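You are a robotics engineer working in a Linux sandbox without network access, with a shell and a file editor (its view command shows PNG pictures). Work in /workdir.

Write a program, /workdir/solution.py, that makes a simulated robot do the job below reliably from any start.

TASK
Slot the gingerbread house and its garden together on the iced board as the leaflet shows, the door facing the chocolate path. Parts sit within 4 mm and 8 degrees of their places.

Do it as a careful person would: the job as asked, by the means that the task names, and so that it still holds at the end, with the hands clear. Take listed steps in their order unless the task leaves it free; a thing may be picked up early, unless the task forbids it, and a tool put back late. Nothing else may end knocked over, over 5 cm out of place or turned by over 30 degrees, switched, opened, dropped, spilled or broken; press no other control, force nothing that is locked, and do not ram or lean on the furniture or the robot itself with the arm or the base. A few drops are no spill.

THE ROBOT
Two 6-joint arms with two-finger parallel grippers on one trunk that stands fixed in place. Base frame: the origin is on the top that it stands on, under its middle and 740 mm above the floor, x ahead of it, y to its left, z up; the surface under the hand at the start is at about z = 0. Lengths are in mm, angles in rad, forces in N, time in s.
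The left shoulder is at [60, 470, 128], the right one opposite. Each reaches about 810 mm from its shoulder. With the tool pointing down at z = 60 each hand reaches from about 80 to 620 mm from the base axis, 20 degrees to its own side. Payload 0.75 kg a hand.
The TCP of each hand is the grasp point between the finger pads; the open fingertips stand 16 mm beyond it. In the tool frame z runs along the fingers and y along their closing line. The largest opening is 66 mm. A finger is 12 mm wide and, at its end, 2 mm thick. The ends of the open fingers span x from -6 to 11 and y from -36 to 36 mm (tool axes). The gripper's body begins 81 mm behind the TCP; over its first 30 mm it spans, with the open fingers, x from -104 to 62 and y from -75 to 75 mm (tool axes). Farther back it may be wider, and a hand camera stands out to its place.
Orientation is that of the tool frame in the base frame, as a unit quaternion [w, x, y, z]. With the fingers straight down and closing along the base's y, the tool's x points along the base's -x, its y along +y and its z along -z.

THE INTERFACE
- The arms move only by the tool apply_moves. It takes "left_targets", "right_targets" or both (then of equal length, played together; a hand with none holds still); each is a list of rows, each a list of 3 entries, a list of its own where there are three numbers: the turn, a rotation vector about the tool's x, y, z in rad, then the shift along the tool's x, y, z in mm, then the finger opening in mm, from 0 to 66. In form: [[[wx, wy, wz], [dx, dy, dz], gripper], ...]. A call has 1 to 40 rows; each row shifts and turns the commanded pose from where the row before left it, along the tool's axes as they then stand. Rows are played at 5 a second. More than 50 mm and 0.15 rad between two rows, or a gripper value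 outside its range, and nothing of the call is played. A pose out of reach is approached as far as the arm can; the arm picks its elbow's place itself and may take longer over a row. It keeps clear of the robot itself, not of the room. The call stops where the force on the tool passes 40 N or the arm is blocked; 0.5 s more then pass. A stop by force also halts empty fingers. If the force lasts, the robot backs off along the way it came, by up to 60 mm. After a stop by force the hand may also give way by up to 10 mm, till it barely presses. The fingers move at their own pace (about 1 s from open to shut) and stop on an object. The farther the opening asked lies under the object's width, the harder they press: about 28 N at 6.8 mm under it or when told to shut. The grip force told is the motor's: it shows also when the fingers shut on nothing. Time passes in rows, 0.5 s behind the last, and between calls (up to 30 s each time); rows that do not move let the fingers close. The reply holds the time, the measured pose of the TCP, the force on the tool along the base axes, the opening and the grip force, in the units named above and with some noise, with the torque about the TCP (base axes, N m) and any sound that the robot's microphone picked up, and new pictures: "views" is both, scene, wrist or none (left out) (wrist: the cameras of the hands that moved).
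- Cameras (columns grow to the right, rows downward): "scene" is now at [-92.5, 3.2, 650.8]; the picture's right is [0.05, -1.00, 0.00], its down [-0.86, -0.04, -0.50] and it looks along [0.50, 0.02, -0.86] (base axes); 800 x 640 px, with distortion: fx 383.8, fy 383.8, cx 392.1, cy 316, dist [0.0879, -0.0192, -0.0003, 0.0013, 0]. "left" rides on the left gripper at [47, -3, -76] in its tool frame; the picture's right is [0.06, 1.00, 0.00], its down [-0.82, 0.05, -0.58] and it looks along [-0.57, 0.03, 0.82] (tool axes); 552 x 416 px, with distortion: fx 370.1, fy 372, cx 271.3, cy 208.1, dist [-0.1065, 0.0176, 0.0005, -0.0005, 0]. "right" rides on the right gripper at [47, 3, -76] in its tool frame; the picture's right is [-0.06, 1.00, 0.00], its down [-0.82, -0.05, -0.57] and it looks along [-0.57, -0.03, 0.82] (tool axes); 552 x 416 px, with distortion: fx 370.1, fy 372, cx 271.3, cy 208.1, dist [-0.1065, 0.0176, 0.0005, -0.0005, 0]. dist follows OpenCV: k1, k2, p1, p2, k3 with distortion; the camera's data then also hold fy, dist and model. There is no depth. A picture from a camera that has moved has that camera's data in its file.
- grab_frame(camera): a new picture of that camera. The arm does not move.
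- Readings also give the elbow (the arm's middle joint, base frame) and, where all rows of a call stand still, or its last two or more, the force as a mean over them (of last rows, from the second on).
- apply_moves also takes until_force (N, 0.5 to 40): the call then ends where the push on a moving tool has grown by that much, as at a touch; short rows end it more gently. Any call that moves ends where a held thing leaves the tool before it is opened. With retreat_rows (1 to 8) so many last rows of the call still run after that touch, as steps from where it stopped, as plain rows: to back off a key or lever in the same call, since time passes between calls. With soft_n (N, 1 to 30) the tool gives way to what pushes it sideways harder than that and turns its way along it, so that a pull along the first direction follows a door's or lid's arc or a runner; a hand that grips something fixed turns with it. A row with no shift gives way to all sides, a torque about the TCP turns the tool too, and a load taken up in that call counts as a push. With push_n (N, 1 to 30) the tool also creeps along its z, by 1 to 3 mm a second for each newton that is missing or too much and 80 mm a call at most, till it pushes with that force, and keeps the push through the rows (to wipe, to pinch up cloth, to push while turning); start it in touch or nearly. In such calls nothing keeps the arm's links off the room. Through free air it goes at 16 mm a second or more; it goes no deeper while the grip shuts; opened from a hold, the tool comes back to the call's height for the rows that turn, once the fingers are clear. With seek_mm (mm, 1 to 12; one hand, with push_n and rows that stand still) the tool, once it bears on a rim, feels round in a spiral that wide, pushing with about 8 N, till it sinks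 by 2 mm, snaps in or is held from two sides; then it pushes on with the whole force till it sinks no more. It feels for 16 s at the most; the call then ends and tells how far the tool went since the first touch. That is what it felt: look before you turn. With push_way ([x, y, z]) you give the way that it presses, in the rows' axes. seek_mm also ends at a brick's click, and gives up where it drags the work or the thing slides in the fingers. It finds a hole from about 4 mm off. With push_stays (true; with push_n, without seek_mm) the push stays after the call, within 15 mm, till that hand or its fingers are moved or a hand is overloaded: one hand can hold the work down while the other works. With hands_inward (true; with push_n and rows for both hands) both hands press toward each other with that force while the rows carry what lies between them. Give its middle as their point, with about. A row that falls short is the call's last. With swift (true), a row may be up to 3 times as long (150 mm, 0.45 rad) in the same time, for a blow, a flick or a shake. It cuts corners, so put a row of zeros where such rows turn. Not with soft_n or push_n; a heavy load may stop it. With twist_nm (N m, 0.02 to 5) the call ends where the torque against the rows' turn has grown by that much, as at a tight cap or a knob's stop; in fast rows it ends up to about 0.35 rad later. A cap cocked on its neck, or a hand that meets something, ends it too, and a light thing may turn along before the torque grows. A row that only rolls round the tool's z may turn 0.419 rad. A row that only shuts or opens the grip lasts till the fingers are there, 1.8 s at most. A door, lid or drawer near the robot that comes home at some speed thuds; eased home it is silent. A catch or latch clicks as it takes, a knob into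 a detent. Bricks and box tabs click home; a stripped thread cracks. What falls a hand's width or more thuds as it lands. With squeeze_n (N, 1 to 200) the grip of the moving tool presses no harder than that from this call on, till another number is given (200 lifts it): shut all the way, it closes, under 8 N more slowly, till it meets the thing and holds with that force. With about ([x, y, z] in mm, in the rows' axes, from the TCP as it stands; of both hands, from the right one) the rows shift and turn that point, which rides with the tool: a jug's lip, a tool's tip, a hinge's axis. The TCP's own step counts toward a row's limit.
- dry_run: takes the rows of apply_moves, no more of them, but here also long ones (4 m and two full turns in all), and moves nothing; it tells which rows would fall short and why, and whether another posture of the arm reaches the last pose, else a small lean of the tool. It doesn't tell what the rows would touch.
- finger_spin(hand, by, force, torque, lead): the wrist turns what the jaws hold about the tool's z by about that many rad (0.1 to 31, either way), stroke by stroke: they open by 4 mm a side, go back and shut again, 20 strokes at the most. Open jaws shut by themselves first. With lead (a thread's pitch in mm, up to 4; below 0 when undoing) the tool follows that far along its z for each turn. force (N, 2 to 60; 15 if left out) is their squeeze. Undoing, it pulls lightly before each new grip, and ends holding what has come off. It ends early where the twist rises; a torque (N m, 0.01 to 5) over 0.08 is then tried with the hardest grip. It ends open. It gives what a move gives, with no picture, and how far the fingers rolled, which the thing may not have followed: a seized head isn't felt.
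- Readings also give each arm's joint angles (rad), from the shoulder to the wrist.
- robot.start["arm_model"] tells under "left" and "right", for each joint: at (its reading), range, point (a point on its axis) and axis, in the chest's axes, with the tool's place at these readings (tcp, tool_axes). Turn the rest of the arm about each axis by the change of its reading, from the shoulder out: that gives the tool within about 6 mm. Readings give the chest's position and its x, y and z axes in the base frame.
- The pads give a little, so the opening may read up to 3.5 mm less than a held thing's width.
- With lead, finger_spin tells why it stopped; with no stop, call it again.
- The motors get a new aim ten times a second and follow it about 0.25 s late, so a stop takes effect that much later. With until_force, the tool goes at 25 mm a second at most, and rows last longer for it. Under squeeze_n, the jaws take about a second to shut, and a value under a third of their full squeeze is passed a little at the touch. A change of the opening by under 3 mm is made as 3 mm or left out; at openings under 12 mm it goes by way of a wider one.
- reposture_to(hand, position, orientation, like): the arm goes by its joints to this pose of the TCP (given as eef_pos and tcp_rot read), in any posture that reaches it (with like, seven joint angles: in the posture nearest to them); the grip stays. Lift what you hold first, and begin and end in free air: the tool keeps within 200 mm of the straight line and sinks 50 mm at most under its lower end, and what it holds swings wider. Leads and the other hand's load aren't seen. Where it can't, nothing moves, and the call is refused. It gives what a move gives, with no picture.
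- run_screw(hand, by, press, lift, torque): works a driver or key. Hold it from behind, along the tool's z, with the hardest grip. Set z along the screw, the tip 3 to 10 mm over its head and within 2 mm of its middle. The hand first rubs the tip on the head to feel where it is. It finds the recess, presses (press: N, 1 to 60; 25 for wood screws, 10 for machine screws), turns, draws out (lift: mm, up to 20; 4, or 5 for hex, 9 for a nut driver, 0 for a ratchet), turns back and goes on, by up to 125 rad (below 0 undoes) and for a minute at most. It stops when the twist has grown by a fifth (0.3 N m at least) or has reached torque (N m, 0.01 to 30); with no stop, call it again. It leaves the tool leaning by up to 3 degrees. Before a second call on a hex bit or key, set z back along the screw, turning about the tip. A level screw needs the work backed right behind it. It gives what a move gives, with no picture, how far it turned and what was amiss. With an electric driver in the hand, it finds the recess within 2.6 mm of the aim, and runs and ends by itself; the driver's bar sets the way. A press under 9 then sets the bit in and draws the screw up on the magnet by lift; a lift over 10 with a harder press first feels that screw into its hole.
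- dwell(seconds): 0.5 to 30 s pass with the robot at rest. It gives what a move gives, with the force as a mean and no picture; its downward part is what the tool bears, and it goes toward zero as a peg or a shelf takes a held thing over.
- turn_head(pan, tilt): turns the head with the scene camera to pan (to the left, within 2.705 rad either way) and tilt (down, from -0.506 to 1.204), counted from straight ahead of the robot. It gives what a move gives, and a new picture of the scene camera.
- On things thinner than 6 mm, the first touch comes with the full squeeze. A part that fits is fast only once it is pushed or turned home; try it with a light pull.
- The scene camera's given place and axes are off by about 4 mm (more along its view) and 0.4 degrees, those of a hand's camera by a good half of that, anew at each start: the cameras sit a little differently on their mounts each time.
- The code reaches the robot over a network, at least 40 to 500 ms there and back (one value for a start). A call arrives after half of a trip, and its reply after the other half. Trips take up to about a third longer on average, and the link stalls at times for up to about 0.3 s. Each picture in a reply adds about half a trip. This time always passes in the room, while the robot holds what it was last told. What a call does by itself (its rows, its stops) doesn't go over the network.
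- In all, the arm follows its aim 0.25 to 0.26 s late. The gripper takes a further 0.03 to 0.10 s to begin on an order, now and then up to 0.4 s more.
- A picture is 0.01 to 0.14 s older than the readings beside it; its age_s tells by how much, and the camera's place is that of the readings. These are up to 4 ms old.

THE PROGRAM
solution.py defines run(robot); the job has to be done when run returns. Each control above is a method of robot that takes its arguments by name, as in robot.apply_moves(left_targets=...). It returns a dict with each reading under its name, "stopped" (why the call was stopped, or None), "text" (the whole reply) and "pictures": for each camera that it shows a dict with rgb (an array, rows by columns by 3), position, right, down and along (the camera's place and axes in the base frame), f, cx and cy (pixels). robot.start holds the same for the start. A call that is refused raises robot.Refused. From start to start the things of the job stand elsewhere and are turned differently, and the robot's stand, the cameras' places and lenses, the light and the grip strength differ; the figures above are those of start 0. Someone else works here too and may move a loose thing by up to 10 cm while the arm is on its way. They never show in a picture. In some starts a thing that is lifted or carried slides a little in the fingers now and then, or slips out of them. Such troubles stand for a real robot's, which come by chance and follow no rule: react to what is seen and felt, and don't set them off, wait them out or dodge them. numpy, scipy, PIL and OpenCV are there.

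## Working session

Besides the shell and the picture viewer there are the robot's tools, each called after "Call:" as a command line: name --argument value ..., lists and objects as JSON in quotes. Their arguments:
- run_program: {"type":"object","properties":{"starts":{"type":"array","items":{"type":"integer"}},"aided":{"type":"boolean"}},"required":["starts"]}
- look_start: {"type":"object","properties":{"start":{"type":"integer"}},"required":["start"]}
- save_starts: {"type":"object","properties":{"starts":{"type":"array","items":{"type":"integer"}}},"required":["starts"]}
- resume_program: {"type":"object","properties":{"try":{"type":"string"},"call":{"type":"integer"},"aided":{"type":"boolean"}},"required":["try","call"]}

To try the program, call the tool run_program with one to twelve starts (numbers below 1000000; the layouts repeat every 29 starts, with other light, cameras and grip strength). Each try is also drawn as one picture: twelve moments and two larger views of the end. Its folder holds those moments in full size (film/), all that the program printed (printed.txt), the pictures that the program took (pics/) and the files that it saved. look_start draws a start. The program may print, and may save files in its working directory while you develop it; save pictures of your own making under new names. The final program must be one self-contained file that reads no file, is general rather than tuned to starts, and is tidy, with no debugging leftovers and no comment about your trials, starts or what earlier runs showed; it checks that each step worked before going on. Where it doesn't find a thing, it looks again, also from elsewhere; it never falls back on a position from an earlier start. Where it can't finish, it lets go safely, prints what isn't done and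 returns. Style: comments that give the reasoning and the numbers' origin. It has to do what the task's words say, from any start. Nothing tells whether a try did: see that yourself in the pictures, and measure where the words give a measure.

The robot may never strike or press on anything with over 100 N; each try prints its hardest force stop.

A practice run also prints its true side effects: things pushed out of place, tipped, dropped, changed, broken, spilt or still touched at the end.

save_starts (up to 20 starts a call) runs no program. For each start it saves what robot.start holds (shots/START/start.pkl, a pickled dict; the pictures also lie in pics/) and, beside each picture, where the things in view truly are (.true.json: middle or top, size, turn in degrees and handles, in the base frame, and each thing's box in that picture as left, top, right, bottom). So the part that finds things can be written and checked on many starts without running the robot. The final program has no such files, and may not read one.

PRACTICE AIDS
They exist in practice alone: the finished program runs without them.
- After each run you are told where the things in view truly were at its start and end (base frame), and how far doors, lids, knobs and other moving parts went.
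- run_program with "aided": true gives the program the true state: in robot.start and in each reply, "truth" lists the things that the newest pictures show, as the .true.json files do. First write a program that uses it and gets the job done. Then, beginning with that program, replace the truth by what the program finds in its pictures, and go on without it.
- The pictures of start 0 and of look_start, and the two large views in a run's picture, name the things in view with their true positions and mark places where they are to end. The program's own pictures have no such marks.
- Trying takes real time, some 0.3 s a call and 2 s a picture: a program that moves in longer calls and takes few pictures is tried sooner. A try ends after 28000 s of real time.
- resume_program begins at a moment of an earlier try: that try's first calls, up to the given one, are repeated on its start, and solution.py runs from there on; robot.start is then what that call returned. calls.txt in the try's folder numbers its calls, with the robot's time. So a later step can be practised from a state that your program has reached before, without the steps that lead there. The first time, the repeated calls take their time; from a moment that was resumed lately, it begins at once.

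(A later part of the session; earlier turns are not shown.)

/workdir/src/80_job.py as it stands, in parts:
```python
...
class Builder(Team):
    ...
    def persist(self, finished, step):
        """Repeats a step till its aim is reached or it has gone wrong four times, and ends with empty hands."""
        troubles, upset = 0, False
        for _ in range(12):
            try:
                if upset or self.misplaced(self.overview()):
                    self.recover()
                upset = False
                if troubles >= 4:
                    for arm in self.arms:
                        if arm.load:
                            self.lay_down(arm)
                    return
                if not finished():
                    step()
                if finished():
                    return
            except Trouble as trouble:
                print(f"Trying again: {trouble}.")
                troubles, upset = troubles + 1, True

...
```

Call:
run_program --starts '[59,60,61,65,66,67,69,73,77,80,83,85]'

```text
start 59: the program ran to its end; ended at 3064 s after 1854 calls; force stops 0; side effects: none; picture: runs/073_start59/film.png
truly, at the start (base frame, mm): iced house board middle [343.0, 42.0, 13.0], turned -92.0 degrees; gingerbread side wall middle [319.0, 402.0, 54.0], turned -91.0 degrees; door gable middle [369.0, 401.0, 67.0], turned -91.0 degrees; gingerbread roof panel middle [265.0, -325.0, 32.0], turned 0.0 degrees; biscuit tree middle [417.0, 280.0, 56.0], turned -91.0 degrees; biscuit fence middle [415.0, -197.0, 33.0], turned -90.0 degrees; lollipop middle [463.0, -172.0, 5.0], turned 32.0 degrees; gingerbread side wall middle [269.0, 403.0, 54.0], turned -91.0 degrees; window gable middle [419.0, 400.0, 67.0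], turned -91.0 degrees; gingerbread roof panel middle [385.0, -325.0, 32.0], turned 0.0 degrees; biscuit tree middle [367.0, 281.0, 56.0], turned -91.0 degrees; biscuit fence middle [365.0, -197.0, 33.0], turned -90.0 degrees; lollipop middle [310.0, -222.0, 45.0], turned -90.0 degrees; gingerbread chimney middle [229.0, -188.0, 41.0], turned 16.0 degrees; gingerbread man middle [317.0, 282.0, 54.0], turned -91.0 degrees; biscuit snowman middle [267.0, 283.0, 54.0], turned -91.0 degrees
truly, at the end (base frame, mm): iced house board middle [343.0, 42.0, 13.0], turned -92.0 degrees; gingerbread side wall middle [376.0, -5.0, 60.0], turned 178.0 degrees; door gable middle [338.0, 41.0, 85.0], turned 88.0 degrees; gingerbread roof panel middle [376.0, -7.0, 127.0], turned -92.0 degrees; biscuit tree middle [407.0, 155.0, 62.0], turned -92.0 degrees; biscuit fence middle [247.0, 144.0, 39.0], turned -92.0 degrees; lollipop middle [267.0, 5.0, 51.0], turned 86.0 degrees; gingerbread side wall middle [380.0, 85.0, 60.0], turned 178.0 degrees; window gable middle [418.0, 38.0, 85.0], turned -92.0 degrees; gingerbread roof panel middle [380.0, 86.0, 127.0], turned 88.0 degrees; biscuit tree middle [398.0, -77.0, 62.0], turned -91.0 degrees; biscuit fence middle [239.0, -53.0, 39.0], turned -92.0 degrees; lollipop middle [269.0, 80.0, 51.0], turned 89.0 degrees; gingerbread chimney middle [377.0, 40.0, 165.0], turned 88.0 degrees; gingerbread man middle [302.0, 156.0, 60.0], turned -92.0 degrees; biscuit snowman middle [293.0, -69.0, 60.0], turned -91.0 degrees

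start 60: the program ran to its end; ended at 3051 s after 1957 calls; force stops 0; side effects: none; picture: runs/073_start60/film.png
truly, at the start (base frame, mm): iced house board middle [325.0, 37.0, 13.0], turned -89.0 degrees; gingerbread side wall middle [319.0, 385.0, 54.0], turned -87.0 degrees; door gable middle [369.0, 387.0, 67.0], turned -87.0 degrees; gingerbread roof panel middle [265.0, -325.0, 32.0], turned 0.0 degrees; biscuit tree middle [425.0, 270.0, 56.0], turned -87.0 degrees; biscuit fence middle [415.0, -197.0, 33.0], turned -90.0 degrees; lollipop middle [454.0, -167.0, 5.0], turned 19.0 degrees; gingerbread side wall middle [269.0, 382.0, 54.0], turned -87.0 degrees; window gable middle [419.0, 390.0, 67.0], turned -87.0 degrees; gingerbread roof panel middle [385.0, -325.0, 32.0], turned 0.0 degrees; biscuit tree middle [375.0, 267.0, 56.0], turned -87.0 degrees; biscuit fence middle [365.0, -197.0, 33.0], turned -90.0 degrees; lollipop middle [484.0, -205.0, 5.0], turned -32.0 degrees; gingerbread chimney middle [245.0, -195.0, 41.0], turned -90.0 degrees; gingerbread man middle [325.0, 265.0, 54.0], turned -87.0 degrees; biscuit snowman middle [275.0, 262.0, 54.0], turned -87.0 degrees
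truly, at the end (base frame, mm): iced house board middle [325.0, 37.0, 13.0], turned -89.0 degrees; gingerbread side wall middle [360.0, -7.0, 60.0], turned -179.0 degrees; door gable middle [320.0, 37.0, 85.0], turned 90.0 degrees; gingerbread roof panel middle [360.0, -9.0, 127.0], turned -90.0 degrees; biscuit tree middle [383.0, 154.0, 62.0], turned -89.0 degrees; biscuit fence middle [226.0, -63.0, 39.0], turned -89.0 degrees; lollipop middle [249.0, 72.0, 51.0], turned 92.0 degrees; gingerbread side wall middle [360.0, 83.0, 60.0], turned -179.0 degrees; window gable middle [400.0, 38.0, 85.0], turned -90.0 degrees; gingerbread roof panel middle [360.0, 84.0, 127.0], turned 90.0 degrees; biscuit tree middle [386.0, -78.0, 62.0], turned -89.0 degrees; biscuit fence middle [224.0, 134.0, 39.0], turned -90.0 degrees; lollipop middle [250.0, 0.0, 51.0], turned 93.0 degrees; gingerbread chimney middle [362.0, 37.0, 165.0], turned 90.0 degrees; gingerbread man middle [278.0, 149.0, 60.0], turned -89.0 degrees; biscuit snowman middle [281.0, -75.0, 60.0], turned -90.0 degrees

start 61: the program ran to its end; ended at 3219 s after 1714 calls; force stops 0; side effects: none; picture: runs/073_start61/film.png
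truly, at the start (base frame, mm): iced house board middle [347.0, 32.0, 13.0], turned 83.0 degrees; gingerbread side wall middle [337.0, 394.0, 54.0], turned -92.0 degrees; door gable middle [387.0, 393.0, 67.0], turned -92.0 degrees; gingerbread roof panel middle [268.0, -385.0, 32.0], turned 3.0 degrees; biscuit tree middle [434.0, 271.0, 56.0], turned -92.0 degrees; biscuit fence middle [411.0, -250.0, 33.0], turned -87.0 degrees; lollipop middle [305.0, -227.0, 45.0], turned -87.0 degrees; gingerbread side wall middle [287.0, 396.0, 54.0], turned -92.0 degrees; window gable middle [437.0, 391.0, 67.0], turned -92.0 degrees; gingerbread roof panel middle [415.0, -404.0, 32.0], turned 178.0 degrees; biscuit tree middle [384.0, 273.0, 56.0], turned -92.0 degrees; biscuit fence middle [361.0, -253.0, 33.0], turned -87.0 degrees; lollipop middle [308.0, -280.0, 45.0], turned -87.0 degrees; gingerbread chimney middle [256.0, -228.0, 41.0], turned -77.0 degrees; gingerbread man middle [334.0, 274.0, 54.0], turned -92.0 degrees; biscuit snowman middle [284.0, 276.0, 54.0], turned -92.0 degrees
truly, at the end (base frame, mm): iced house board middle [347.0, 32.0, 13.0], turned 83.0 degrees; gingerbread side wall middle [307.0, -8.0, 60.0], turned 173.0 degrees; door gable middle [353.0, 32.0, 85.0], turned 83.0 degrees; gingerbread roof panel middle [309.0, -10.0, 127.0], turned -97.0 degrees; biscuit tree middle [302.0, 154.0, 62.0], turned -97.0 degrees; biscuit fence middle [459.0, 116.0, 39.0], turned 83.0 degrees; lollipop middle [417.0, -13.0, 51.0], turned -100.0 degrees; gingerbread side wall middle [318.0, 81.0, 60.0], turned -7.0 degrees; window gable middle [273.0, 41.0, 85.0], turned -97.0 degrees; gingerbread roof panel middle [319.0, 83.0, 127.0], turned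 83.0 degrees; biscuit tree middle [273.0, -75.0, 62.0], turned -96.0 degrees; biscuit fence middle [435.0, -77.0, 39.0], turned 83.0 degrees; gingerbread chimney middle [313.0, 36.0, 165.0], turned -97.0 degrees; gingerbread man middle [378.0, -84.0, 60.0], turned -97.0 degrees; biscuit snowman middle [405.0, 138.0, 60.0], turned 83.0 degrees; roof rack middle [325.0, -335.0, 9.0], turned -87.0 degrees

start 65: the program ran to its end; ended at 2011 s after 1004 calls; force stops 0; side effects: gb roof broken; picture: runs/073_start65/film.png
truly, at the start (base frame, mm): iced house board middle [315.0, -4.0, 13.0], turned -1.0 degrees; gingerbread side wall middle [313.0, 364.0, 54.0], turned -98.0 degrees; door gable middle [363.0, 357.0, 67.0], turned -98.0 degrees; gingerbread roof panel middle [265.0, -325.0, 32.0], turned 0.0 degrees; biscuit tree middle [397.0, 231.0, 56.0], turned -98.0 degrees; biscuit fence middle [415.0, -197.0, 33.0], turned -90.0 degrees; lollipop middle [310.0, -169.0, 45.0], turned -90.0 degrees; gingerbread side wall middle [264.0, 370.0, 54.0], turned -98.0 degrees; window gable middle [412.0, 350.0, 67.0], turned -98.0 degrees; gingerbread roof panel middle [385.0, -325.0, 32.0], turned 0.0 degrees; biscuit tree middle [347.0, 238.0, 56.0], turned -98.0 degrees; biscuit fence middle [365.0, -197.0, 33.0], turned -90.0 degrees; lollipop middle [268.0, -135.0, 11.0], turned -119.0 degrees; gingerbread chimney middle [483.0, -150.0, 19.0], turned 9.0 degrees; gingerbread man middle [298.0, 245.0, 54.0], turned -98.0 degrees; biscuit snowman middle [248.0, 251.0, 54.0], turned -98.0 degrees
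truly, at the end (base frame, mm): iced house board middle [315.0, -4.0, 13.0], turned -1.0 degrees; gingerbread side wall middle [272.0, 32.0, 60.0], turned -91.0 degrees; door gable middle [316.0, -8.0, 85.0], turned 179.0 degrees; gingerbread roof panel middle [63.0, -162.0, 12.0], turned -173.0 degrees; biscuit tree middle [397.0, 231.0, 56.0], turned -98.0 degrees; biscuit fence middle [414.0, -230.0, 33.0], turned -92.0 degrees; lollipop middle [310.0, -198.0, 45.0], turned -92.0 degrees; gingerbread side wall middle [362.0, 31.0, 60.0], turned 89.0 degrees; window gable middle [317.0, 72.0, 85.0], turned -1.0 degrees; gingerbread roof panel middle [363.0, 32.0, 127.0], turned -1.0 degrees; biscuit tree middle [347.0, 238.0, 56.0], turned -98.0 degrees; biscuit fence middle [363.0, -229.0, 33.0], turned -92.0 degrees; lollipop middle [268.0, -136.0, 10.0], turned -115.0 degrees; gingerbread chimney middle [483.0, -150.0, 19.0], turned 9.0 degrees; gingerbread man middle [298.0, 245.0, 54.0], turned -98.0 degrees; biscuit snowman middle [248.0, 251.0, 54.0], turned -98.0 degrees

start 66: the program ran to its end; ended at 2438 s after 1630 calls; force stops 0; side effects: none; picture: runs/073_start66/film.png
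truly, at the start (base frame, mm): iced house board middle [276.0, 38.0, 13.0], turned -5.0 degrees; gingerbread side wall middle [323.0, 375.0, 54.0], turned -88.0 degrees; door gable middle [373.0, 377.0, 67.0], turned -88.0 degrees; gingerbread roof panel middle [265.0, -325.0, 32.0], turned 0.0 degrees; biscuit tree middle [428.0, 259.0, 56.0], turned -88.0 degrees; biscuit fence middle [415.0, -197.0, 33.0], turned -90.0 degrees; lollipop middle [310.0, -169.0, 45.0], turned -90.0 degrees; gingerbread side wall middle [273.0, 373.0, 54.0], turned -88.0 degrees; window gable middle [423.0, 379.0, 67.0], turned -88.0 degrees; gingerbread roof panel middle [394.0, -343.0, 32.0], turned 2.0 degrees; biscuit tree middle [378.0, 257.0, 56.0], turned -88.0 degrees; biscuit fence middle [365.0, -197.0, 33.0], turned -90.0 degrees; lollipop middle [489.0, -209.0, 5.0], turned -38.0 degrees; gingerbread chimney middle [272.0, -159.0, 41.0], turned -102.0 degrees; gingerbread man middle [328.0, 255.0, 54.0], turned -88.0 degrees; biscuit snowman middle [278.0, 253.0, 54.0], turned -88.0 degrees
truly, at the end (base frame, mm): iced house board middle [276.0, 38.0, 13.0], turned -5.0 degrees; gingerbread side wall middle [234.0, 77.0, 60.0], turned -95.0 degrees; door gable middle [275.0, 33.0, 85.0], turned 175.0 degrees; gingerbread roof panel middle [232.0, 78.0, 127.0], turned 175.0 degrees; biscuit tree middle [167.0, 108.0, 62.0], turned -5.0 degrees; biscuit fence middle [169.0, -53.0, 39.0], turned 174.0 degrees; lollipop middle [305.0, -40.0, 51.0], turned -9.0 degrees; gingerbread side wall middle [324.0, 68.0, 60.0], turned 85.0 degrees; window gable middle [282.0, 112.0, 85.0], turned -5.0 degrees; gingerbread roof panel middle [325.0, 69.0, 127.0], turned -5.0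 degrees; biscuit tree middle [398.0, 86.0, 62.0], turned -5.0 degrees; biscuit fence middle [365.0, -71.0, 39.0], turned -5.0 degrees; lollipop middle [235.0, -31.0, 51.0], turned -7.0 degrees; gingerbread chimney middle [279.0, 73.0, 165.0], turned -5.0 degrees; gingerbread man middle [160.0, 3.0, 60.0], turned -5.0 degrees; biscuit snowman middle [384.0, -18.0, 60.0], turned -7.0 degrees

start 67: the program ran to its end; ended at 2266 s after 1346 calls; force stops 0; side effects: none; picture: runs/073_start67/film.png
truly, at the start (base frame, mm): iced house board middle [329.0, 41.0, 13.0], turned -94.0 degrees; gingerbread side wall middle [324.0, 395.0, 54.0], turned -83.0 degrees; door gable middle [373.0, 401.0, 67.0], turned -83.0 degrees; gingerbread roof panel middle [265.0, -325.0, 32.0], turned 0.0 degrees; biscuit tree middle [437.0, 287.0, 56.0], turned -83.0 degrees; biscuit fence middle [415.0, -197.0, 33.0], turned -90.0 degrees; lollipop middle [461.0, -252.0, 5.0], turned 3.0 degrees; gingerbread side wall middle [274.0, 389.0, 54.0], turned -83.0 degrees; window gable middle [423.0, 407.0, 67.0], turned -83.0 degrees; gingerbread roof panel middle [401.0, -369.0, 32.0], turned -23.0 degrees; biscuit tree middle [387.0, 282.0, 56.0], turned -83.0 degrees; biscuit fence middle [365.0, -197.0, 33.0], turned -90.0 degrees; lollipop middle [324.0, -131.0, 5.0], turned 106.0 degrees; gingerbread chimney middle [459.0, -171.0, 23.0], turned -94.0 degrees; gingerbread man middle [337.0, 276.0, 54.0], turned -83.0 degrees; biscuit snowman middle [288.0, 270.0, 54.0], turned -83.0 degrees
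truly, at the end (base frame, mm): iced house board middle [329.0, 41.0, 13.0], turned -94.0 degrees; gingerbread side wall middle [362.0, -5.0, 60.0], turned 176.0 degrees; door gable middle [325.0, 42.0, 85.0], turned 86.0 degrees; gingerbread roof panel middle [363.0, -6.0, 127.0], turned -94.0 degrees; biscuit tree middle [397.0, 154.0, 62.0], turned -94.0 degrees; biscuit fence middle [414.0, -201.0, 33.0], turned -90.0 degrees; lollipop middle [257.0, 82.0, 51.0], turned 87.0 degrees; gingerbread side wall middle [367.0, 84.0, 60.0], turned 176.0 degrees; window gable middle [405.0, 37.0, 85.0], turned -94.0 degrees; gingerbread roof panel middle [367.0, 86.0, 127.0], turned 86.0 degrees; biscuit tree middle [382.0, -78.0, 62.0], turned -93.0 degrees; biscuit fence middle [364.0, -202.0, 33.0], turned -90.0 degrees; lollipop middle [324.0, -131.0, 5.0], turned 106.0 degrees; gingerbread chimney middle [365.0, 40.0, 165.0], turned 86.0 degrees; gingerbread man middle [292.0, 157.0, 60.0], turned -94.0 degrees; biscuit snowman middle [277.0, -67.0, 60.0], turned -94.0 degrees

start 69: the program ran to its end; ended at 2674 s after 1470 calls; force stops 0; side effects: none; picture: runs/073_start69/film.png
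truly, at the start (base frame, mm): iced house board middle [320.0, 45.0, 13.0], turned -86.0 degrees; gingerbread side wall middle [299.0, 396.0, 54.0], turned -86.0 degrees; door gable middle [349.0, 399.0, 67.0], turned -86.0 degrees; gingerbread roof panel middle [265.0, -325.0, 32.0], turned 0.0 degrees; biscuit tree middle [407.0, 282.0, 56.0], turned -86.0 degrees; biscuit fence middle [415.0, -197.0, 33.0], turned -90.0 degrees; lollipop middle [284.0, -133.0, 5.0], turned 106.0 degrees; gingerbread side wall middle [249.0, 392.0, 54.0], turned -86.0 degrees; window gable middle [399.0, 402.0, 67.0], turned -86.0 degrees; gingerbread roof panel middle [385.0, -325.0, 32.0], turned 0.0 degrees; biscuit tree middle [357.0, 279.0, 56.0], turned -86.0 degrees; biscuit fence middle [365.0, -197.0, 33.0], turned -90.0 degrees; lollipop middle [467.0, -259.0, 5.0], turned 6.0 degrees; gingerbread chimney middle [489.0, -132.0, 19.0], turned -138.0 degrees; gingerbread man middle [307.0, 276.0, 54.0], turned -86.0 degrees; biscuit snowman middle [257.0, 273.0, 54.0], turned -86.0 degrees
truly, at the end (base frame, mm): iced house board middle [320.0, 45.0, 13.0], turned -86.0 degrees; gingerbread side wall middle [358.0, 2.0, 60.0], turned -176.0 degrees; door gable middle [315.0, 45.0, 85.0], turned 94.0 degrees; gingerbread roof panel middle [352.0, 93.0, 127.0], turned 94.0 degrees; biscuit tree middle [388.0, -68.0, 62.0], turned -86.0 degrees; biscuit fence middle [414.0, -199.0, 33.0], turned -90.0 degrees; lollipop middle [284.0, -133.0, 5.0], turned 106.0 degrees; gingerbread side wall middle [352.0, 92.0, 60.0], turned -176.0 degrees; window gable middle [395.0, 50.0, 85.0], turned 94.0 degrees; gingerbread roof panel middle [359.0, 1.0, 127.0], turned -86.0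 degrees; biscuit tree middle [373.0, 165.0, 62.0], turned 94.0 degrees; biscuit fence middle [364.0, -199.0, 33.0], turned -90.0 degrees; lollipop middle [244.0, 76.0, 51.0], turned 93.0 degrees; gingerbread chimney middle [356.0, 47.0, 165.0], turned 94.0 degrees; gingerbread man middle [268.0, 154.0, 60.0], turned -86.0 degrees; biscuit snowman middle [282.0, -70.0, 60.0], turned -86.0 degrees

start 73: the program ran to its end; ended at 2929 s after 1874 calls; force stops 0; side effects: none; picture: runs/073_start73/film.png
truly, at the start (base frame, mm): iced house board middle [315.0, 57.0, 13.0], turned 178.0 degrees; gingerbread side wall middle [305.0, 392.0, 54.0], turned -93.0 degrees; door gable middle [355.0, 390.0, 67.0], turned -93.0 degrees; gingerbread roof panel middle [265.0, -325.0, 32.0], turned 0.0 degrees; biscuit tree middle [399.0, 267.0, 56.0], turned -93.0 degrees; biscuit fence middle [415.0, -197.0, 33.0], turned -90.0 degrees; lollipop middle [411.0, -124.0, 5.0], turned 84.0 degrees; gingerbread side wall middle [256.0, 395.0, 54.0], turned -93.0 degrees; window gable middle [405.0, 387.0, 67.0], turned -93.0 degrees; gingerbread roof panel middle [403.0, -330.0, 32.0], turned -33.0 degrees; biscuit tree middle [349.0, 270.0, 56.0], turned -93.0 degrees; biscuit fence middle [365.0, -197.0, 33.0], turned -90.0 degrees; lollipop middle [474.0, -191.0, 9.0], turned 130.0 degrees; gingerbread chimney middle [247.0, -113.0, 19.0], turned 138.0 degrees; gingerbread man middle [299.0, 273.0, 54.0], turned -93.0 degrees; biscuit snowman middle [249.0, 275.0, 54.0], turned -93.0 degrees
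truly, at the end (base frame, mm): iced house board middle [315.0, 57.0, 13.0], turned 178.0 degrees; gingerbread side wall middle [268.0, 24.0, 60.0], turned -92.0 degrees; door gable middle [314.0, 62.0, 85.0], turned 178.0 degrees; gingerbread roof panel middle [266.0, 24.0, 127.0], turned 178.0 degrees; biscuit tree middle [428.0, -7.0, 62.0], turned -1.0 degrees; biscuit fence middle [221.0, 161.0, 39.0], turned -2.0 degrees; lollipop middle [281.0, 133.0, 51.0], turned -7.0 degrees; gingerbread side wall middle [358.0, 20.0, 60.0], turned 88.0 degrees; window gable middle [311.0, -18.0, 85.0], turned 178.0 degrees; gingerbread roof panel middle [359.0, 21.0, 127.0], turned -2.0 degrees; biscuit tree middle [196.0, 2.0, 62.0], turned 178.0 degrees; biscuit fence middle [417.0, 153.0, 39.0], turned 178.0 degrees; lollipop middle [354.0, 131.0, 51.0], turned -1.0 degrees; gingerbread chimney middle [312.0, 24.0, 165.0], turned 178.0 degrees; gingerbread man middle [428.0, 97.0, 60.0], turned 177.0 degrees; biscuit snowman middle [205.0, 107.0, 60.0], turned 177.0 degrees

start 77: the program did not end by itself; ended at 314 s after 64 calls; force stops 0; side effects: none; picture: runs/073_start77/film.png
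truly, at the start (base frame, mm): iced house board middle [289.0, 28.0, 13.0], turned 176.0 degrees; gingerbread side wall middle [317.0, 376.0, 54.0], turned -93.0 degrees; door gable middle [367.0, 373.0, 67.0], turned -93.0 degrees; gingerbread roof panel middle [265.0, -325.0, 32.0], turned 0.0 degrees; biscuit tree middle [410.0, 250.0, 56.0], turned -93.0 degrees; biscuit fence middle [415.0, -197.0, 33.0], turned -90.0 degrees; lollipop middle [463.0, -260.0, 5.0], turned -18.0 degrees; gingerbread side wall middle [267.0, 379.0, 54.0], turned -93.0 degrees; window gable middle [417.0, 370.0, 67.0], turned -93.0 degrees; gingerbread roof panel middle [385.0, -325.0, 32.0], turned 0.0 degrees; biscuit tree middle [360.0, 253.0, 56.0], turned -93.0 degrees; biscuit fence middle [365.0, -197.0, 33.0], turned -90.0 degrees; lollipop middle [310.0, -222.0, 45.0], turned -90.0 degrees; gingerbread chimney middle [255.0, -214.0, 41.0], turned 51.0 degrees; gingerbread man middle [310.0, 256.0, 54.0], turned -93.0 degrees; biscuit snowman middle [260.0, 259.0, 54.0], turned -93.0 degrees
truly, at the end (base frame, mm): iced house board middle [289.0, 28.0, 13.0], turned 176.0 degrees; gingerbread side wall middle [317.0, 376.0, 54.0], turned -93.0 degrees; door gable middle [367.0, 373.0, 67.0], turned -93.0 degrees; gingerbread roof panel middle [265.0, -325.0, 32.0], turned 0.0 degrees; biscuit tree middle [410.0, 250.0, 56.0], turned -93.0 degrees; biscuit fence middle [415.0, -197.0, 33.0], turned -90.0 degrees; gingerbread side wall middle [267.0, 379.0, 54.0], turned -93.0 degrees; window gable middle [417.0, 370.0, 67.0], turned -93.0 degrees; gingerbread roof panel middle [385.0, -325.0, 32.0], turned 0.0 degrees; biscuit tree middle [360.0, 253.0, 56.0],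 turned -93.0 degrees; biscuit fence middle [365.0, -197.0, 33.0], turned -90.0 degrees; lollipop middle [310.0, -222.0, 45.0], turned -90.0 degrees; gingerbread chimney middle [255.0, -214.0, 41.0], turned 51.0 degrees; gingerbread man middle [310.0, 256.0, 54.0], turned -93.0 degrees; biscuit snowman middle [260.0, 259.0, 54.0], turned -93.0 degrees; roof rack middle [325.0, -277.0, 9.0], turned -90.0 degrees
   2    2    5s  fitting leaflet True [ 519.4 -303.5] -88.2 0.47/601
   5   12   16s  fitting board True [295.4  30.5] 175.5 0.93/369
   5   12   16s  fitting leaflet True [ 517.4 -302.1] -88.1 0.49/639
   5   12   22s  fitting rack True [373.4 377. ] -93.4 0.61/1034
   5   12   25s  fitting tray True [ 373.7 -197.7] -90.4 0.60/503
  17   65   64s  calib (array([ -7.9,   3.2,   2.9,  62. ,  -4.9, -10.6]), array([-0.3,  0.2,  4.3, -0.3, -0.9, -0.7])) (array([-0., -0.,  0.,  0.,  0., -0.]), array([0., 0., 0., 0., 0., 0.])) res [2.6 2.5 1.4 1.5 0.9 0.8] [294.5  34.1]
  31  116  126s  calib (array([-24.5,   2.6,   1. ,  62.1,  -5.7, -15.8]), array([-0.7, -0.1,  5.4,  0.3, -0.9, -0.7])) (array([ 20.5,   3.4,  -2.5, -57.6,   1.7,  21.4]), array([ 1.2, -1.9, -1.3,  1.5,  1. ,  0.7])) res [3.2 3.3 2.8 3.  1.3 1. ] [288.   28.9]
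  34  126  133s  fitting board True [288.   28.9] 175.4 0.97/369
  34  126  134s  fitting leaflet True [ 508.6 -295.4] -89.3 0.63/639
  34  126  135s  fitting rack True [367.6 374.4] -93.6 0.72/1032
  34  126  136s  fitting tray True [ 365.4 -197.5] -90.1 0.59/503
  34  126  136s  overview
  38  139  149s  seek tray True [ 364.6 -197.1] 0.79/334 0.51/207
  38  139  149s  identify at [ 261.2 -327.9   15. ]
  42  152  167s   find roof panel 0.57 [ 265.9 -325.9   27.7]  12s
  42  152  176s   find chimney 0.24 [ 289.7 -317.6   30.8]  8s
  42  152  187s   find lollipop 0.36 [ 271.2 -304.5   31.1]  12s
  44  163  209s   find roof panel 0.66 [ 265.9 -325.9   27.7]  17s
  44  163  209s  identify at [ 377.3 -314.5   15. ]
  48  181  233s   find roof panel 0.78 [ 386.6 -324.8   28.1]  14s
  48  181  241s   find chimney 0.27 [ 402.6 -297.    34.9]  8s
  48  181  257s   find lollipop 0.32 [ 393.5 -346.3   32.2]  16s
  48  181  257s  identify at [ 347.5 -243.9   15. ]
  52  205  276s   find chimney 0.11 [ 309.7 -214.9   39.5]  8s
  52  205  285s   find lollipop 0.53 [ 310.1 -208.    49.3]  8s
  54  214  302s   find lollipop 0.52 [ 304.  -211.6   45.1]  12s
  54  214  303s  identify at [ 462.3 -234.3   15. ]
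  58  228  321s   find chimney 0.21 [ 460.7 -253.6   14.3]  7s
  58  228  331s   find lollipop 0.68 [ 463.3 -258.4    5. ]  10s
  60  242  353s   find lollipop 0.66 [ 463.4 -259.6    3. ]  16s
  60  242  513s  identify at [ 244.2 -199.2   15. ]

start 80: the program ran to its end; ended at 2984 s after 1540 calls; force stops 0; side effects: none; picture: runs/073_start80/film.png
truly, at the start (base frame, mm): iced house board middle [310.0, 42.0, 13.0], turned -90.0 degrees; gingerbread side wall middle [255.0, 386.0, 54.0], turned -88.0 degrees; door gable middle [305.0, 387.0, 67.0], turned -88.0 degrees; gingerbread roof panel middle [215.0, -325.0, 32.0], turned 0.0 degrees; biscuit tree middle [358.0, 269.0, 56.0], turned -88.0 degrees; biscuit fence middle [365.0, -197.0, 33.0], turned -90.0 degrees; lollipop middle [424.0, -178.0, 10.0], turned -134.0 degrees; gingerbread side wall middle [205.0, 384.0, 54.0], turned -88.0 degrees; window gable middle [355.0, 388.0, 67.0], turned -88.0 degrees; gingerbread roof panel middle [354.0, -337.0, 32.0], turned 98.0 degrees; biscuit tree middle [308.0, 267.0, 56.0], turned -88.0 degrees; biscuit fence middle [315.0, -197.0, 33.0], turned -90.0 degrees; lollipop middle [433.0, -230.0, 9.0], turned 133.0 degrees; gingerbread chimney middle [216.0, -185.0, 41.0], turned -90.0 degrees; gingerbread man middle [258.0, 266.0, 54.0], turned -88.0 degrees; biscuit snowman middle [208.0, 264.0, 54.0], turned -88.0 degrees
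truly, at the end (base frame, mm): iced house board middle [310.0, 42.0, 13.0], turned -90.0 degrees; gingerbread side wall middle [345.0, 87.0, 60.0], turned -180.0 degrees; door gable middle [305.0, 42.0, 85.0], turned 90.0 degrees; gingerbread roof panel middle [346.0, -4.0, 127.0], turned -90.0 degrees; biscuit tree middle [371.0, -73.0, 62.0], turned -89.0 degrees; biscuit fence middle [211.0, -57.0, 39.0], turned -90.0 degrees; lollipop middle [234.0, 77.0, 51.0], turned 87.0 degrees; gingerbread side wall middle [346.0, -3.0, 60.0], turned -179.0 degrees; window gable middle [385.0, 43.0, 85.0], turned 90.0 degrees; gingerbread roof panel middle [345.0, 89.0, 127.0], turned 90.0 degrees; biscuit tree middle [369.0, 159.0, 62.0], turned 91.0 degrees; biscuit fence middle [209.0, 140.0, 39.0], turned -90.0 degrees; lollipop middle [433.0, -230.0, 9.0], turned 133.0 degrees; gingerbread chimney middle [345.0, 43.0, 165.0], turned 90.0 degrees; gingerbread man middle [263.0, 154.0, 60.0], turned -90.0 degrees; biscuit snowman middle [265.0, -70.0, 60.0], turned -89.0 degrees

start 83: the program ran to its end; ended at 2857 s after 1408 calls; force stops 0; side effects: none; picture: runs/073_start83/film.png
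truly, at the start (base frame, mm): iced house board middle [218.0, 34.0, 13.0], turned 96.0 degrees; gingerbread side wall middle [258.0, 385.0, 54.0], turned -90.0 degrees; door gable middle [308.0, 385.0, 67.0], turned -90.0 degrees; gingerbread roof panel middle [215.0, -325.0, 32.0], turned 0.0 degrees; biscuit tree middle [358.0, 265.0, 56.0], turned -90.0 degrees; biscuit fence middle [365.0, -197.0, 33.0], turned -90.0 degrees; lollipop middle [434.0, -167.0, 5.0], turned -51.0 degrees; gingerbread side wall middle [208.0, 385.0, 54.0], turned -90.0 degrees; window gable middle [358.0, 385.0, 67.0], turned -90.0 degrees; gingerbread roof panel middle [335.0, -325.0, 32.0], turned 0.0 degrees; biscuit tree middle [308.0, 265.0, 56.0], turned -90.0 degrees; biscuit fence middle [315.0, -197.0, 33.0], turned -90.0 degrees; lollipop middle [260.0, -222.0, 45.0], turned -90.0 degrees; gingerbread chimney middle [216.0, -208.0, 41.0], turned -146.0 degrees; gingerbread man middle [258.0, 265.0, 54.0], turned -90.0 degrees; biscuit snowman middle [208.0, 265.0, 54.0], turned -90.0 degrees
truly, at the end (base frame, mm): iced house board middle [218.0, 34.0, 13.0], turned 96.0 degrees; gingerbread side wall middle [179.0, 75.0, 60.0], turned 6.0 degrees; door gable middle [223.0, 35.0, 85.0], turned 96.0 degrees; gingerbread roof panel middle [179.0, 77.0, 127.0], turned 96.0 degrees; biscuit tree middle [146.0, 143.0, 62.0], turned -85.0 degrees; biscuit fence middle [327.0, -54.0, 39.0], turned -84.0 degrees; lollipop middle [297.0, 6.0, 51.0], turned 97.0 degrees; gingerbread side wall middle [188.0, -14.0, 60.0], turned 6.0 degrees; window gable middle [144.0, 26.0, 85.0], turned 96.0 degrees; gingerbread roof panel middle [190.0, -15.0, 127.0], turned -84.0 degrees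; biscuit tree middle [170.0, -88.0, 62.0], turned -83.0 degrees; biscuit fence middle [307.0, 141.0, 39.0], turned -84.0 degrees; lollipop middle [289.0, 77.0, 51.0], turned 96.0 degrees; gingerbread chimney middle [183.0, 31.0, 165.0], turned -84.0 degrees; gingerbread man middle [275.0, -73.0, 60.0], turned -83.0 degrees; biscuit snowman middle [251.0, 150.0, 60.0], turned -83.0 degrees

start 85: the program ran to its end; ended at 2622 s after 1747 calls; force stops 0; side effects: none; picture: runs/073_start85/film.png
truly, at the start (base frame, mm): iced house board middle [291.0, 39.0, 13.0], turned -14.0 degrees; gingerbread side wall middle [325.0, 403.0, 54.0], turned -89.0 degrees; door gable middle [375.0, 404.0, 67.0], turned -89.0 degrees; gingerbread roof panel middle [265.0, -325.0, 32.0], turned 0.0 degrees; biscuit tree middle [428.0, 285.0, 56.0], turned -89.0 degrees; biscuit fence middle [415.0, -197.0, 33.0], turned -90.0 degrees; lollipop middle [324.0, -132.0, 5.0], turned -107.0 degrees; gingerbread side wall middle [275.0, 401.0, 54.0], turned -89.0 degrees; window gable middle [425.0, 405.0, 67.0], turned -89.0 degrees; gingerbread roof panel middle [385.0, -325.0, 32.0], turned 0.0 degrees; biscuit tree middle [378.0, 284.0, 56.0], turned -89.0 degrees; biscuit fence middle [365.0, -197.0, 33.0], turned -90.0 degrees; lollipop middle [310.0, -222.0, 45.0], turned -90.0 degrees; gingerbread chimney middle [238.0, -166.0, 41.0], turned -177.0 degrees; gingerbread man middle [328.0, 283.0, 54.0], turned -89.0 degrees; biscuit snowman middle [278.0, 281.0, 54.0], turned -89.0 degrees
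truly, at the end (base frame, mm): iced house board middle [291.0, 39.0, 13.0], turned -14.0 degrees; gingerbread side wall middle [256.0, 84.0, 60.0], turned -104.0 degrees; door gable middle [290.0, 34.0, 85.0], turned 166.0 degrees; gingerbread roof panel middle [255.0, 85.0, 127.0], turned 166.0 degrees; biscuit tree middle [417.0, 70.0, 62.0], turned 167.0 degrees; biscuit fence middle [172.0, -35.0, 39.0], turned -14.0 degrees; lollipop middle [239.0, -25.0, 51.0], turned 164.0 degrees; gingerbread side wall middle [343.0, 63.0, 60.0], turned 76.0 degrees; window gable middle [309.0, 112.0, 85.0], turned -14.0 degrees; gingerbread roof panel middle [345.0, 63.0, 127.0], turned -14.0 degrees; biscuit tree middle [193.0, 124.0, 62.0], turned 166.0 degrees; biscuit fence middle [363.0, -81.0, 39.0], turned -14.0 degrees; lollipop middle [308.0, -43.0, 51.0], turned -18.0 degrees; gingerbread chimney middle [299.0, 73.0, 165.0], turned 166.0 degrees; gingerbread man middle [171.0, 22.0, 60.0], turned -13.0 degrees; biscuit snowman middle [389.0, -31.0, 60.0], turned 166.0 degrees
```

```bash
cd /workdir; ls runs/073_start59 | grep -v state_; P='Trying|!!|HARD|LOSE|LAY|SHOVE|shoved|END|Error|File|Giving' W=230 N=14 ./sm 073 | sed 's/END //g; s/Trying again/T/'; cat runs/073*/printed.txt | grep GRASP | awk '{print $6,$8,$10,$12}' | tr -d ':' | awk '{split($4,a,"/"); n[$1]++; c[$1]+=$2; s[$1]=s[$1]" "a[2]} END{for(k in n) print k,n[k],c[k]/n[k],substr(s[k],1,330)}'
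```

```text
calls.pkl
calls.txt
dbg
film
film.png
pics
printed.txt
solution.py
== runs/073_start59
 383  767 1860s    !! left None ['left hand out of reach, approached as far as the arm can: row 4 (row 4: joint 3 at its end (1 is at the shoulder); short by 12.0 mm and 0.017 rad)'] [-0.8, -1.6, 9.5]
T: the left arm stopped: out of reach.
 385  769 1861s    !! left None ['left hand out of reach, approached as far as the arm can: row 3 (row 3: the arm is stretched; short by 6.0 mm and 0.052 rad)'] [0.5, 3.1, 4.1]
T: the left arm stopped: out of reach.
T: the board is not where it was.
T: the board is not where it was.
  File "solution.py", line 2404, in run
  File "solution.py", line 2234, in build
  File "solution.py", line 2253, in retry
  File "solution.py", line 2216, in inspect
  File "solution.py", line 1989, in measure
  File "solution.py", line 1765, in register
wall 0.7 0.3; wall 0.3 0.2; door gable 0.8 0.8; window gable 0.7 0.5; roof panel 1.1 0.3; roof panel 1.8 0.4; chimney 0.8 0.3; tree 1.1 1.4; tree 0.6 1.4; man 0.6 0.1; snowman 0.9 0.9; E
== runs/073_start60
T: the fingers missed the lollipop.
T: the fingers missed the lollipop.
T: the fingers missed the lollipop.
T: the fingers missed the lollipop.
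T: the fingers missed the lollipop.
T: the board is not where it was.
T: the board is not where it was.
wall 1.2 0.6; wall 1.3 0.4; door gable 0.7 0.6; window gable 1.2 0.8; roof panel 0.3 0.3; roof panel 1.1 0.7; chimney 2.8 0.9; tree 1.3 1.3; tree 1.4 1.6; man 0.6 0.3; snowman 0.9 0.7; E
== runs/073_start61
T: the fingers missed the roof panel.
 568 1100 1988s   LOSE roof panel
T: the board is not where it was.
T: the board is not where it was.
  File "solution.py", line 2404, in run
  File "solution.py", line 2234, in build
  File "solution.py", line 2253, in retry
  File "solution.py", line 2216, in inspect
  File "solution.py", line 1989, in measure
  File "solution.py", line 1765, in register
wall 0.9 0.4; wall 0.8 0.9; door gable 1.4 1.2; window gable 2.0 0.7; roof panel 0.7 0.5; roof panel 2.6 0.5; chimney 1.8 1.3; tree 0.8 2.0; tree 0.8 1.2; man 1.4 1.0; snowman 1.3 0.5; E
== runs/073_start65
 125  423 1645s  shoved False [ 363.6 -231.4]
T: no lollipop can be brought to its place.
 127  432 1652s  SHOVE [ 267.4 -139.6   10. ]
 127  432 1652s  shoved False [ 363.6 -231.4]
T: no lollipop can be brought to its place.
T: the roof panel does not go in.
 755 1580 2532s   LAY DOWN right
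 787 1630 2564s    LOSE roof panel
T: the roof panel does not go in.
 957 1925 2815s   LAY DOWN right
 988 1971 2845s    LOSE roof panel
1003 2009 2867s   LOSE roof panel
T: the roof panel is not where it was.
wall 1.0 0.3; wall 1.9 0.1; door gable 2.8 0.8; window gable 2.8 1.0; roof panel 1.1 0.1; roof panel None; chimney None; tree None; tree None; man None; snowman None; lollipop None; 
== runs/073_start66
T: the lollipop does not go in.
1266 1856 2620s   LAY DOWN right
1295 1882 2636s    LOSE lollipop
T: the board is not where it was.
T: the board is not where it was.
  File "solution.py", line 2404, in run
  File "solution.py", line 2234, in build
  File "solution.py", line 2253, in retry
  File "solution.py", line 2216, in inspect
  File "solution.py", line 1989, in measure
  File "solution.py", line 1765, in register
wall 0.6 0.8; wall 1.1 0.5; door gable 1.0 0.8; window gable 0.8 0.7; roof panel 1.6 0.4; roof panel 0.9 0.4; chimney 1.3 1.6; tree 0.9 0.4; tree 0.8 0.4; man 0.4 0.7; snowman 0.9 0.9; E
== runs/073_start67
T: no lollipop can be brought to its place.
 114  362 1578s  SHOVE [ 326.2 -128.6    4.4]
 114  362 1578s  shoved False [ 370. -201.]
T: no lollipop can be brought to its place.
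1339 2238 2697s  SHOVE [ 326.2 -128.6    4.4]
1339 2238 2697s  shoved False [ 368.1 -198.7]
T: no lollipop can be brought to its place.
1343 2257 2709s  SHOVE [ 326.2 -128.6    4.4]
1343 2257 2709s  shoved False [ 368.2 -199.5]
T: no lollipop can be brought to its place.
1345 2262 2716s  SHOVE [ 326.2 -128.6    4.4]
1345 2262 2716s  shoved False [ 368.2 -199.5]
T: no lollipop can be brought to its place.
wall 1.8 0.4; wall 0.7 0.2; door gable 1.9 1.3; window gable 2.1 0.3; roof panel 2.5 0.7; roof panel 1.0 0.1; chimney 1.1 1.0; tree 0.9 1.2; tree 0.6 1.1; man 0.6 0.6; snowman 1.9 2.6; E
== runs/073_start69
 112  378 1563s  SHOVE [ 290.4 -131.8    4.7]
 112  378 1563s  shoved False [ 371.4 -197.2]
T: no lollipop can be brought to its place.
 114  384 1576s  SHOVE [ 290.4 -131.8    4.7]
 114  384 1576s  shoved False [ 371.5 -197.2]
T: no lollipop can be brought to its place.
T: the roof panel cannot be put there by this grip.
1465 2651 2937s  SHOVE [ 290.4 -131.8    4.7]
1465 2651 2937s  shoved False [ 369.  -194.7]
T: no lollipop can be brought to its place.
1469 2670 2949s  SHOVE [ 290.4 -131.8    4.7]
1469 2670 2949s  shoved False [ 371.6 -197.5]
T: no lollipop can be brought to its place.
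wall 1.4 0.6; wall 0.9 0.4; door gable 1.8 1.6; window gable 1.2 0.4; roof panel 0.8 0.2; roof panel 1.0 1.2; chimney 1.4 1.1; tree 1.0 0.6; tree 1.4 1.2; man 1.1 0.1; snowman 1.7 0.7; E
== runs/073_start73
T: the board is not where it was.
T: the board is not where it was.
  File "solution.py", line 2404, in run
  File "solution.py", line 2234, in build
  File "solution.py", line 2253, in retry
  File "solution.py", line 2216, in inspect
  File "solution.py", line 1989, in measure
  File "solution.py", line 1765, in register
wall 0.9 0.5; wall 0.8 0.2; door gable 1.8 0.9; window gable 1.2 0.6; roof panel 1.0 0.2; roof panel 1.3 0.3; chimney 2.7 1.6; tree 0.7 1.3; tree 1.0 1.1; man 0.4 0.7; snowman 0.8 0.6; E
== runs/073_start77
== runs/073_start80
1222 2344 2932s  shoved False [ 382.6 -208.8]
T: no lollipop can be brought to its place.
1227 2365 2944s  SHOVE [ 438.1 -225.2    7.3]
1227 2365 2944s  shoved False [ 383.  -209.4]
T: no lollipop can be brought to its place.
1229 2370 2951s  SHOVE [ 438.1 -225.2    7.3]
1229 2370 2951s  shoved False [ 383.  -209.4]
T: no lollipop can be brought to its place.
1231 2377 2957s  SHOVE [ 438.1 -225.2    7.3]
1231 2377 2957s  shoved False [ 383.  -209.4]
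T: no lollipop can be brought to its place.
T: the board is not where it was.
T: the board is not where it was.
wall 0.7 0.2; wall 1.1 0.6; door gable 0.2 1.1; window gable 0.9 0.4; roof panel 1.4 0.3; roof panel 1.4 0.2; chimney 0.4 1.1; tree 1.3 1.1; tree 1.0 1.4; man 0.7 0.4; snowman 1.2 1.1; E
== runs/073_start83
1018 2036 2496s   LOSE lollipop
T: the lollipop is not where it was.
T: the board is not where it was.
T: the board is not where it was.
  File "solution.py", line 2404, in run
  File "solution.py", line 2234, in build
  File "solution.py", line 2253, in retry
  File "solution.py", line 2216, in inspect
  File "solution.py", line 1989, in measure
  File "solution.py", line 1765, in register
wall 1.0 0.5; wall 1.3 0.2; door gable 1.0 0.9; window gable 1.5 0.7; roof panel 1.1 0.6; roof panel 1.6 0.3; chimney 1.3 0.6; tree 0.8 1.1; tree 0.6 1.3; man 1.0 0.9; snowman 1.6 0.9; E
== runs/073_start85
 719 1169 2038s    !! right stopped in row 7 (right hand): the held thing left the tool; the commanded pose is now the measured one ['heard: thud'] [0.3, 0.7, 1.1]
T: the right arm stopped: stopped in row 7 (right hand): the held thing left the tool; the commanded pose is now the measured one.
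 721 1172 2039s   LOSE roof panel
1286 1912 2512s   LOSE lollipop
T: the lollipop is not where it was.
T: the board is not where it was.
T: the board is not where it was.
  File "solution.py", line 2404, in run
  File "solution.py", line 2234, in build
  File "solution.py", line 2253, in retry
  File "solution.py", line 2216, in inspect
  File "solution.py", line 1989, in measure
  File "solution.py", line 1765, in register
wall 0.8 0.4; wall 0.6 0.6; door gable 2.0 1.2; window gable 1.1 0.6; roof panel 0.7 0.4; roof panel 1.6 1.1; chimney 0.9 2.1; tree 1.0 0.7; tree 1.6 1.9; man 0.3 0.2; snowman 0.4 0.3; E
w28.6 1 17  7
w6.5 9 8.11111  10 8 8 8 8 8 8 8 8
w8.0 111 18.3333  12 14 14 12 15 12 13 10 12 11 14 12 11 10 12 11 9 12 11 10 12 12 11 9 13 13 15 15 10 14 17 12 13 12 12 15 10 9 12 11 11 14 11 14 17 11 15 15 14 13 10 10 10 10 11 12 10 10 10 15 14 14 13 13 14 11 10 12 8 11 11 11 11 9 14 11 10 12 12 10 12 15 9 16 14 16 12 14 14 15 15 9 12 10 12 14 12 13 10 12 11 8 10 11 10 10 10 11 8 11 9
w20.0 31 21.5161  6 6 6 6 7 7 6 26 7 6 7 7 6 6 7 7 6 7 6 6 6 6 7 6 25 7 7 6 7 7 7
w28.0 6 21.6667  6 7 6 6 7 6
w30.0 13 24.0769  5 5 7 6 7 5 7 7 7 7 6 6 6
w38.0 5 14.6  5 5 4 7 6
w9.0 6 9.66667  8 10 10 7 8 8
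```

```bash
cd /workdir && free -g | head -2; cat /sys/fs/cgroup/memory.max /sys/fs/cgroup/memory.events 2>/dev/null | head -8; sed -n '/^def hunt/,/^def information/p' src/30_vision.py | head -75; grep -n "def rough" -A24 src/30_vision.py
```

```text
               total        used        free      shared  buff/cache   available
Mem:               3           0           2           0           0           3
def hunt(views, thing, others, poses, shifts, turns, give, tries=8):
    """Finds the thing near one of very many poses, which more and more marks thin out. It may not stick
    deeper than give in what else is known. It tells how well both edges and colours suit it, from 0 to 1."""
    marks = np.random.default_rng(0).permutation(thing.shape.marks)
    for used, count in ((80, 5000), (500, 1000)):
        poses = poses[ranked(views, [marks[:used]] * len(views), poses, 3, count)] if len(poses) else poses
    poses = poses[overlap(thing.shape, poses, others) < give]
    results = [(0.0, thing.T)]
    for thing.T in poses[unlike(poses, thing.shape, 8, tries)]:
        support = locate(views, thing, others, Doubt(thing, shift(thing.middle()), shifts, turns))
        colours = np.mean([view.contrast(view.visible_marks(thing, others), thing.T[None], np.float32(2))
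                           for view in views])
        results.append((np.sqrt(support * max(colours, 0)), thing.T))
    score, thing.T = max(results, key=lambda result: result[0])
    return score


def camera_doubt(camera):
    """What is left after calibration: the arm's play and sag."""
    return Doubt(camera, camera.T, 1.0, 0.3)


def information(camera, subject, landmarks, others):
```

```bash
cd /workdir && sed -n '/^def ranked/,/^def hunt/p' src/30_vision.py | head -70; sed -n '/def contrast/,/^    def [a-z]*(.*):$/p' src/30_vision.py | head -30; sed -n '/^class View/,/def match/p' src/30_vision.py | head -42
```

```text
def ranked(views, marks, poses, reach, count, penalty=0.0):
    """The indices of the poses that suit the pictures best; marks holds one set for each view."""
    chunks = np.array_split(poses, 1 + len(poses) * max(map(len, marks)) // 200000)
    scores = np.mean([np.concatenate([view.contrast(own, chunk, np.float32(reach)) for chunk in chunks])
                      for view, own in zip(views, marks)], 0)
    return np.argsort(penalty - scores)[:count]


def unlike(poses, shape, distance, count):
    """The indices of the first poses that differ from all earlier ones by more than distance."""
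    points = apply(poses, shape.skin[::1 + len(shape.skin) // 12])
    left, chosen = np.arange(len(poses)), []
    while len(left) and len(chosen) < count:
        chosen.append(left[0])
        left = left[norm(points[left] - points[left[0]]).mean(1) > distance]
    return chosen


def joint_support(views, thing, others):
    shares, counts = np.transpose([view.support(thing, others) for view in views])
    return shares @ counts / (counts.sum() + 5)


def locate(views, thing, others, doubt):
    """Finds the thing within the doubt about it and tells its support. Repeating patterns would trap
    a plain fit, so a narrowing swarm of random poses goes first, and the best few are fitted."""
    start, frame, random = thing.T, doubt.frame, np.random.default_rng(1)
    marks = [random.permutation(view.visible_marks(thing, others))[:160] for view in views]
    if sum(map(len, marks)) < 8:
        return 0.0
    steps, reach = np.zeros((1, 6)), min(max(doubt.sigma[:3].max(), 1.5), 3.0)
    for scale, share in ((1.3, 1), (0.5, 0.8), (0.25, 0.5)):
        steps = np.vstack([steps, random.choice(steps, 1500) + scale * doubt.sigma * random.normal(size=(1500, 6))])
        poses = frame @ twist(steps) @ inverse(frame) @ start
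        order = ranked(views, marks, poses, max(share * reach, 1.0), 200, 0.004 * ((steps / doubt.sigma) ** 2).sum(1))
        steps = steps[order[unlike(poses[order], thing.shape, scale * reach, 20)]]
    results = []
    for step in np.vstack([steps[:3], np.zeros(6)]):
        thing.T = frame @ twist(step) @ inverse(frame) @ start
        strain = fit(views, [thing], others, [doubt], step)
        results.append((joint_support(views, thing, others), strain, thing.T))
    support, _, thing.T = max(results, key=lambda result: result[0] - 0.003 * result[1])
    return support


def overlap(shape, poses, things):
    """How deep the shape, at each of these poses, would stick in the things or in the table."""
    points = apply(poses, shape.skin[::1 + len(shape.skin) // 60])
    depth = -points[..., 2].min(-1)
    for solid, T in solids_of(things):
        depth = np.maximum(depth, -solid.distance(apply(inverse(T), points)).min(-1))
    return depth


def hunt(views, thing, others, poses, shifts, turns, give, tries=8):
    def contrast(self, marks, poses, reach):
        """For each pose, how well the colours reach mm to either side of the marks' edges agree with them."""
        local = (inverse(self.T) @ poses).astype(np.float32)
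        R, eye = local[:, :3, :3], inverse(local)[:, :3, 3].astype(np.float32)
        point, along, face, back = (marks[field].T.astype(np.float32) for field in ("point", "along", "face", "back"))
        shows = ((eye @ face - (face * point).sum(0) >= marks["least"] * norm(eye)[:, None])
                 & (eye @ back <= (back * point).sum(0)))
        shows &= (marks["radius"] == 0) | (2.6 * marks["radius"] > reach)      # fine piping only misleads a coarse search
        x, y, z = np.moveaxis(R @ point + local[:, :3, 3:], 1, 0)
        dx, dy, dz = np.moveaxis(R @ along, 1, 0)
        scale = np.float32(self.focal[0]) / np.maximum(z, 30)
        nx, ny = y * dz - z * dy, z * dx - x * dz
        length = np.hypot(nx, ny) + np.float32(1e-6)
        nx, ny = nx / length, ny / length
        radius = marks["radius"].astype(np.float32)
        cells = []
        for aside in (np.where(radius > 0, 0, -reach).astype(np.float32), radius + reach):
            u = np.clip((x + aside * nx) * scale + np.float32(self.centre[0] + 0.5), 0, self.size[0] - 1)
            v = np.clip((y + aside * ny) * scale + np.float32(self.centre[1] + 0.5), 0, self.size[1] - 1)
            cells.append((v.astype(int) * self.size[0] + u.astype(int)) * 5 + marks["colour"])
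        fall = self.cues.take(cells[0]) - self.cues.take(cells[1])
        fall = np.clip(np.where(marks["colour"] == EITHER, np.abs(fall), fall), -0.3, 1) * self.claim.take(cells[0])
        return (fall * shows).sum(1) / (shows.sum(1) + 3)


class Doubt:
    """How far a thing or a camera may be from where it is thought to be: standard deviations of
    shifts (mm) along and turns (degrees) about the axes of frame."""

    def __init__(self, subject, frame, shifts, turns):
class View(Camera):
    """A picture, freed of its distortion."""

    def __init__(self, picture, T, robot_solids):
        super().__init__(picture, T, robot_solids)
        K = np.array([[self.focal[0], 0, self.centre[0]], [0, self.focal[1], self.centre[1]], [0, 0, 1]])
        maps = cv2.initUndistortRectifyMap(K, np.array(picture["dist"], float), None, K, tuple(self.size), cv2.CV_32FC1)
        self.rgb = cv2.remap(picture["rgb"], *maps, cv2.INTER_CUBIC, borderMode=cv2.BORDER_REPLICATE)
        r, g, b = cv2.split(cv2.GaussianBlur(self.rgb.astype(np.float32), (0, 0), 0.6))
        top, low = np.maximum(np.maximum(r, g), b) + 12, np.minimum(np.minimum(r, g), b) + 12
        # For each colour, a linear mix that falls at its edge, which places that edge without bias,
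        # and a cue that does not depend on exposure and falls by about 1 there, which vouches for it.
        strength, light = 1 - low / top, np.log(b + 12)
        redness = cv2.morphologyEx((r + b - 2 * g) / top, cv2.MORPH_CLOSE,      # a white swirl on red counts as red
                                   cv2.getStructuringElement(cv2.MORPH_ELLIPSE, (7, 7)))
        self.mixes = cv2.merge([0.3 * r - b, b, 0.5 * r - g, g - r, b])
        self.cues = cv2.merge([np.clip(strength, 0.3, 0.7) / 0.3, light / 0.5, np.clip(redness, 0.2, 0.6) / 0.25,
                               np.clip((g - r) / top, -0.15, 0.2) / 0.25, light / 0.3])
        # Where each colour may be claimed: a stick only where the picture is pale and not dark.
        self.claim = np.ones_like(self.cues)
        self.claim[..., EITHER] = np.clip((0.3 - strength) / 0.1, 0, 1) * (top > 75)

    def discounting(self, things):
        """This view for seeking something else: the colours of these things are spoken for."""
        other = copy.copy(self)
        other.claim = self.claim.copy()
        for thing, (colour, taken) in itertools.product(things, ((BROWN, [BROWN, WHITE]), (RED, [RED, BROWN]))):
            points = apply(inverse(self.T) @ thing.T, thing.shape.marks["point"][thing.shape.marks["colour"] == colour])
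            if len(points) and points[:, 2].min() > 30:
                hull, mask = cv2.convexHull(np.int32(self.pixels(points))), np.zeros(self.size[::-1], np.uint8)
                cv2.fillConvexPoly(mask, hull, 1)
                cv2.polylines(mask, [hull], True, 1, int(6 * self.focal[0] / points[:, 2].mean()) + 1)
                for channel in taken:
                    other.claim[mask > 0, channel] = 0
        return other

    def patches(self, colours):
        """Where the picture is plainly one of these (brown or red) and not spoken for."""
        return np.uint8(np.any([self.cues[..., c] * self.claim[..., c] > {BROWN: 1.8, RED: 1.25}[c] for c in colours], 0))

    def near_patch(self, points, colour, distance):
        local = apply(inverse(self.T), points)
```

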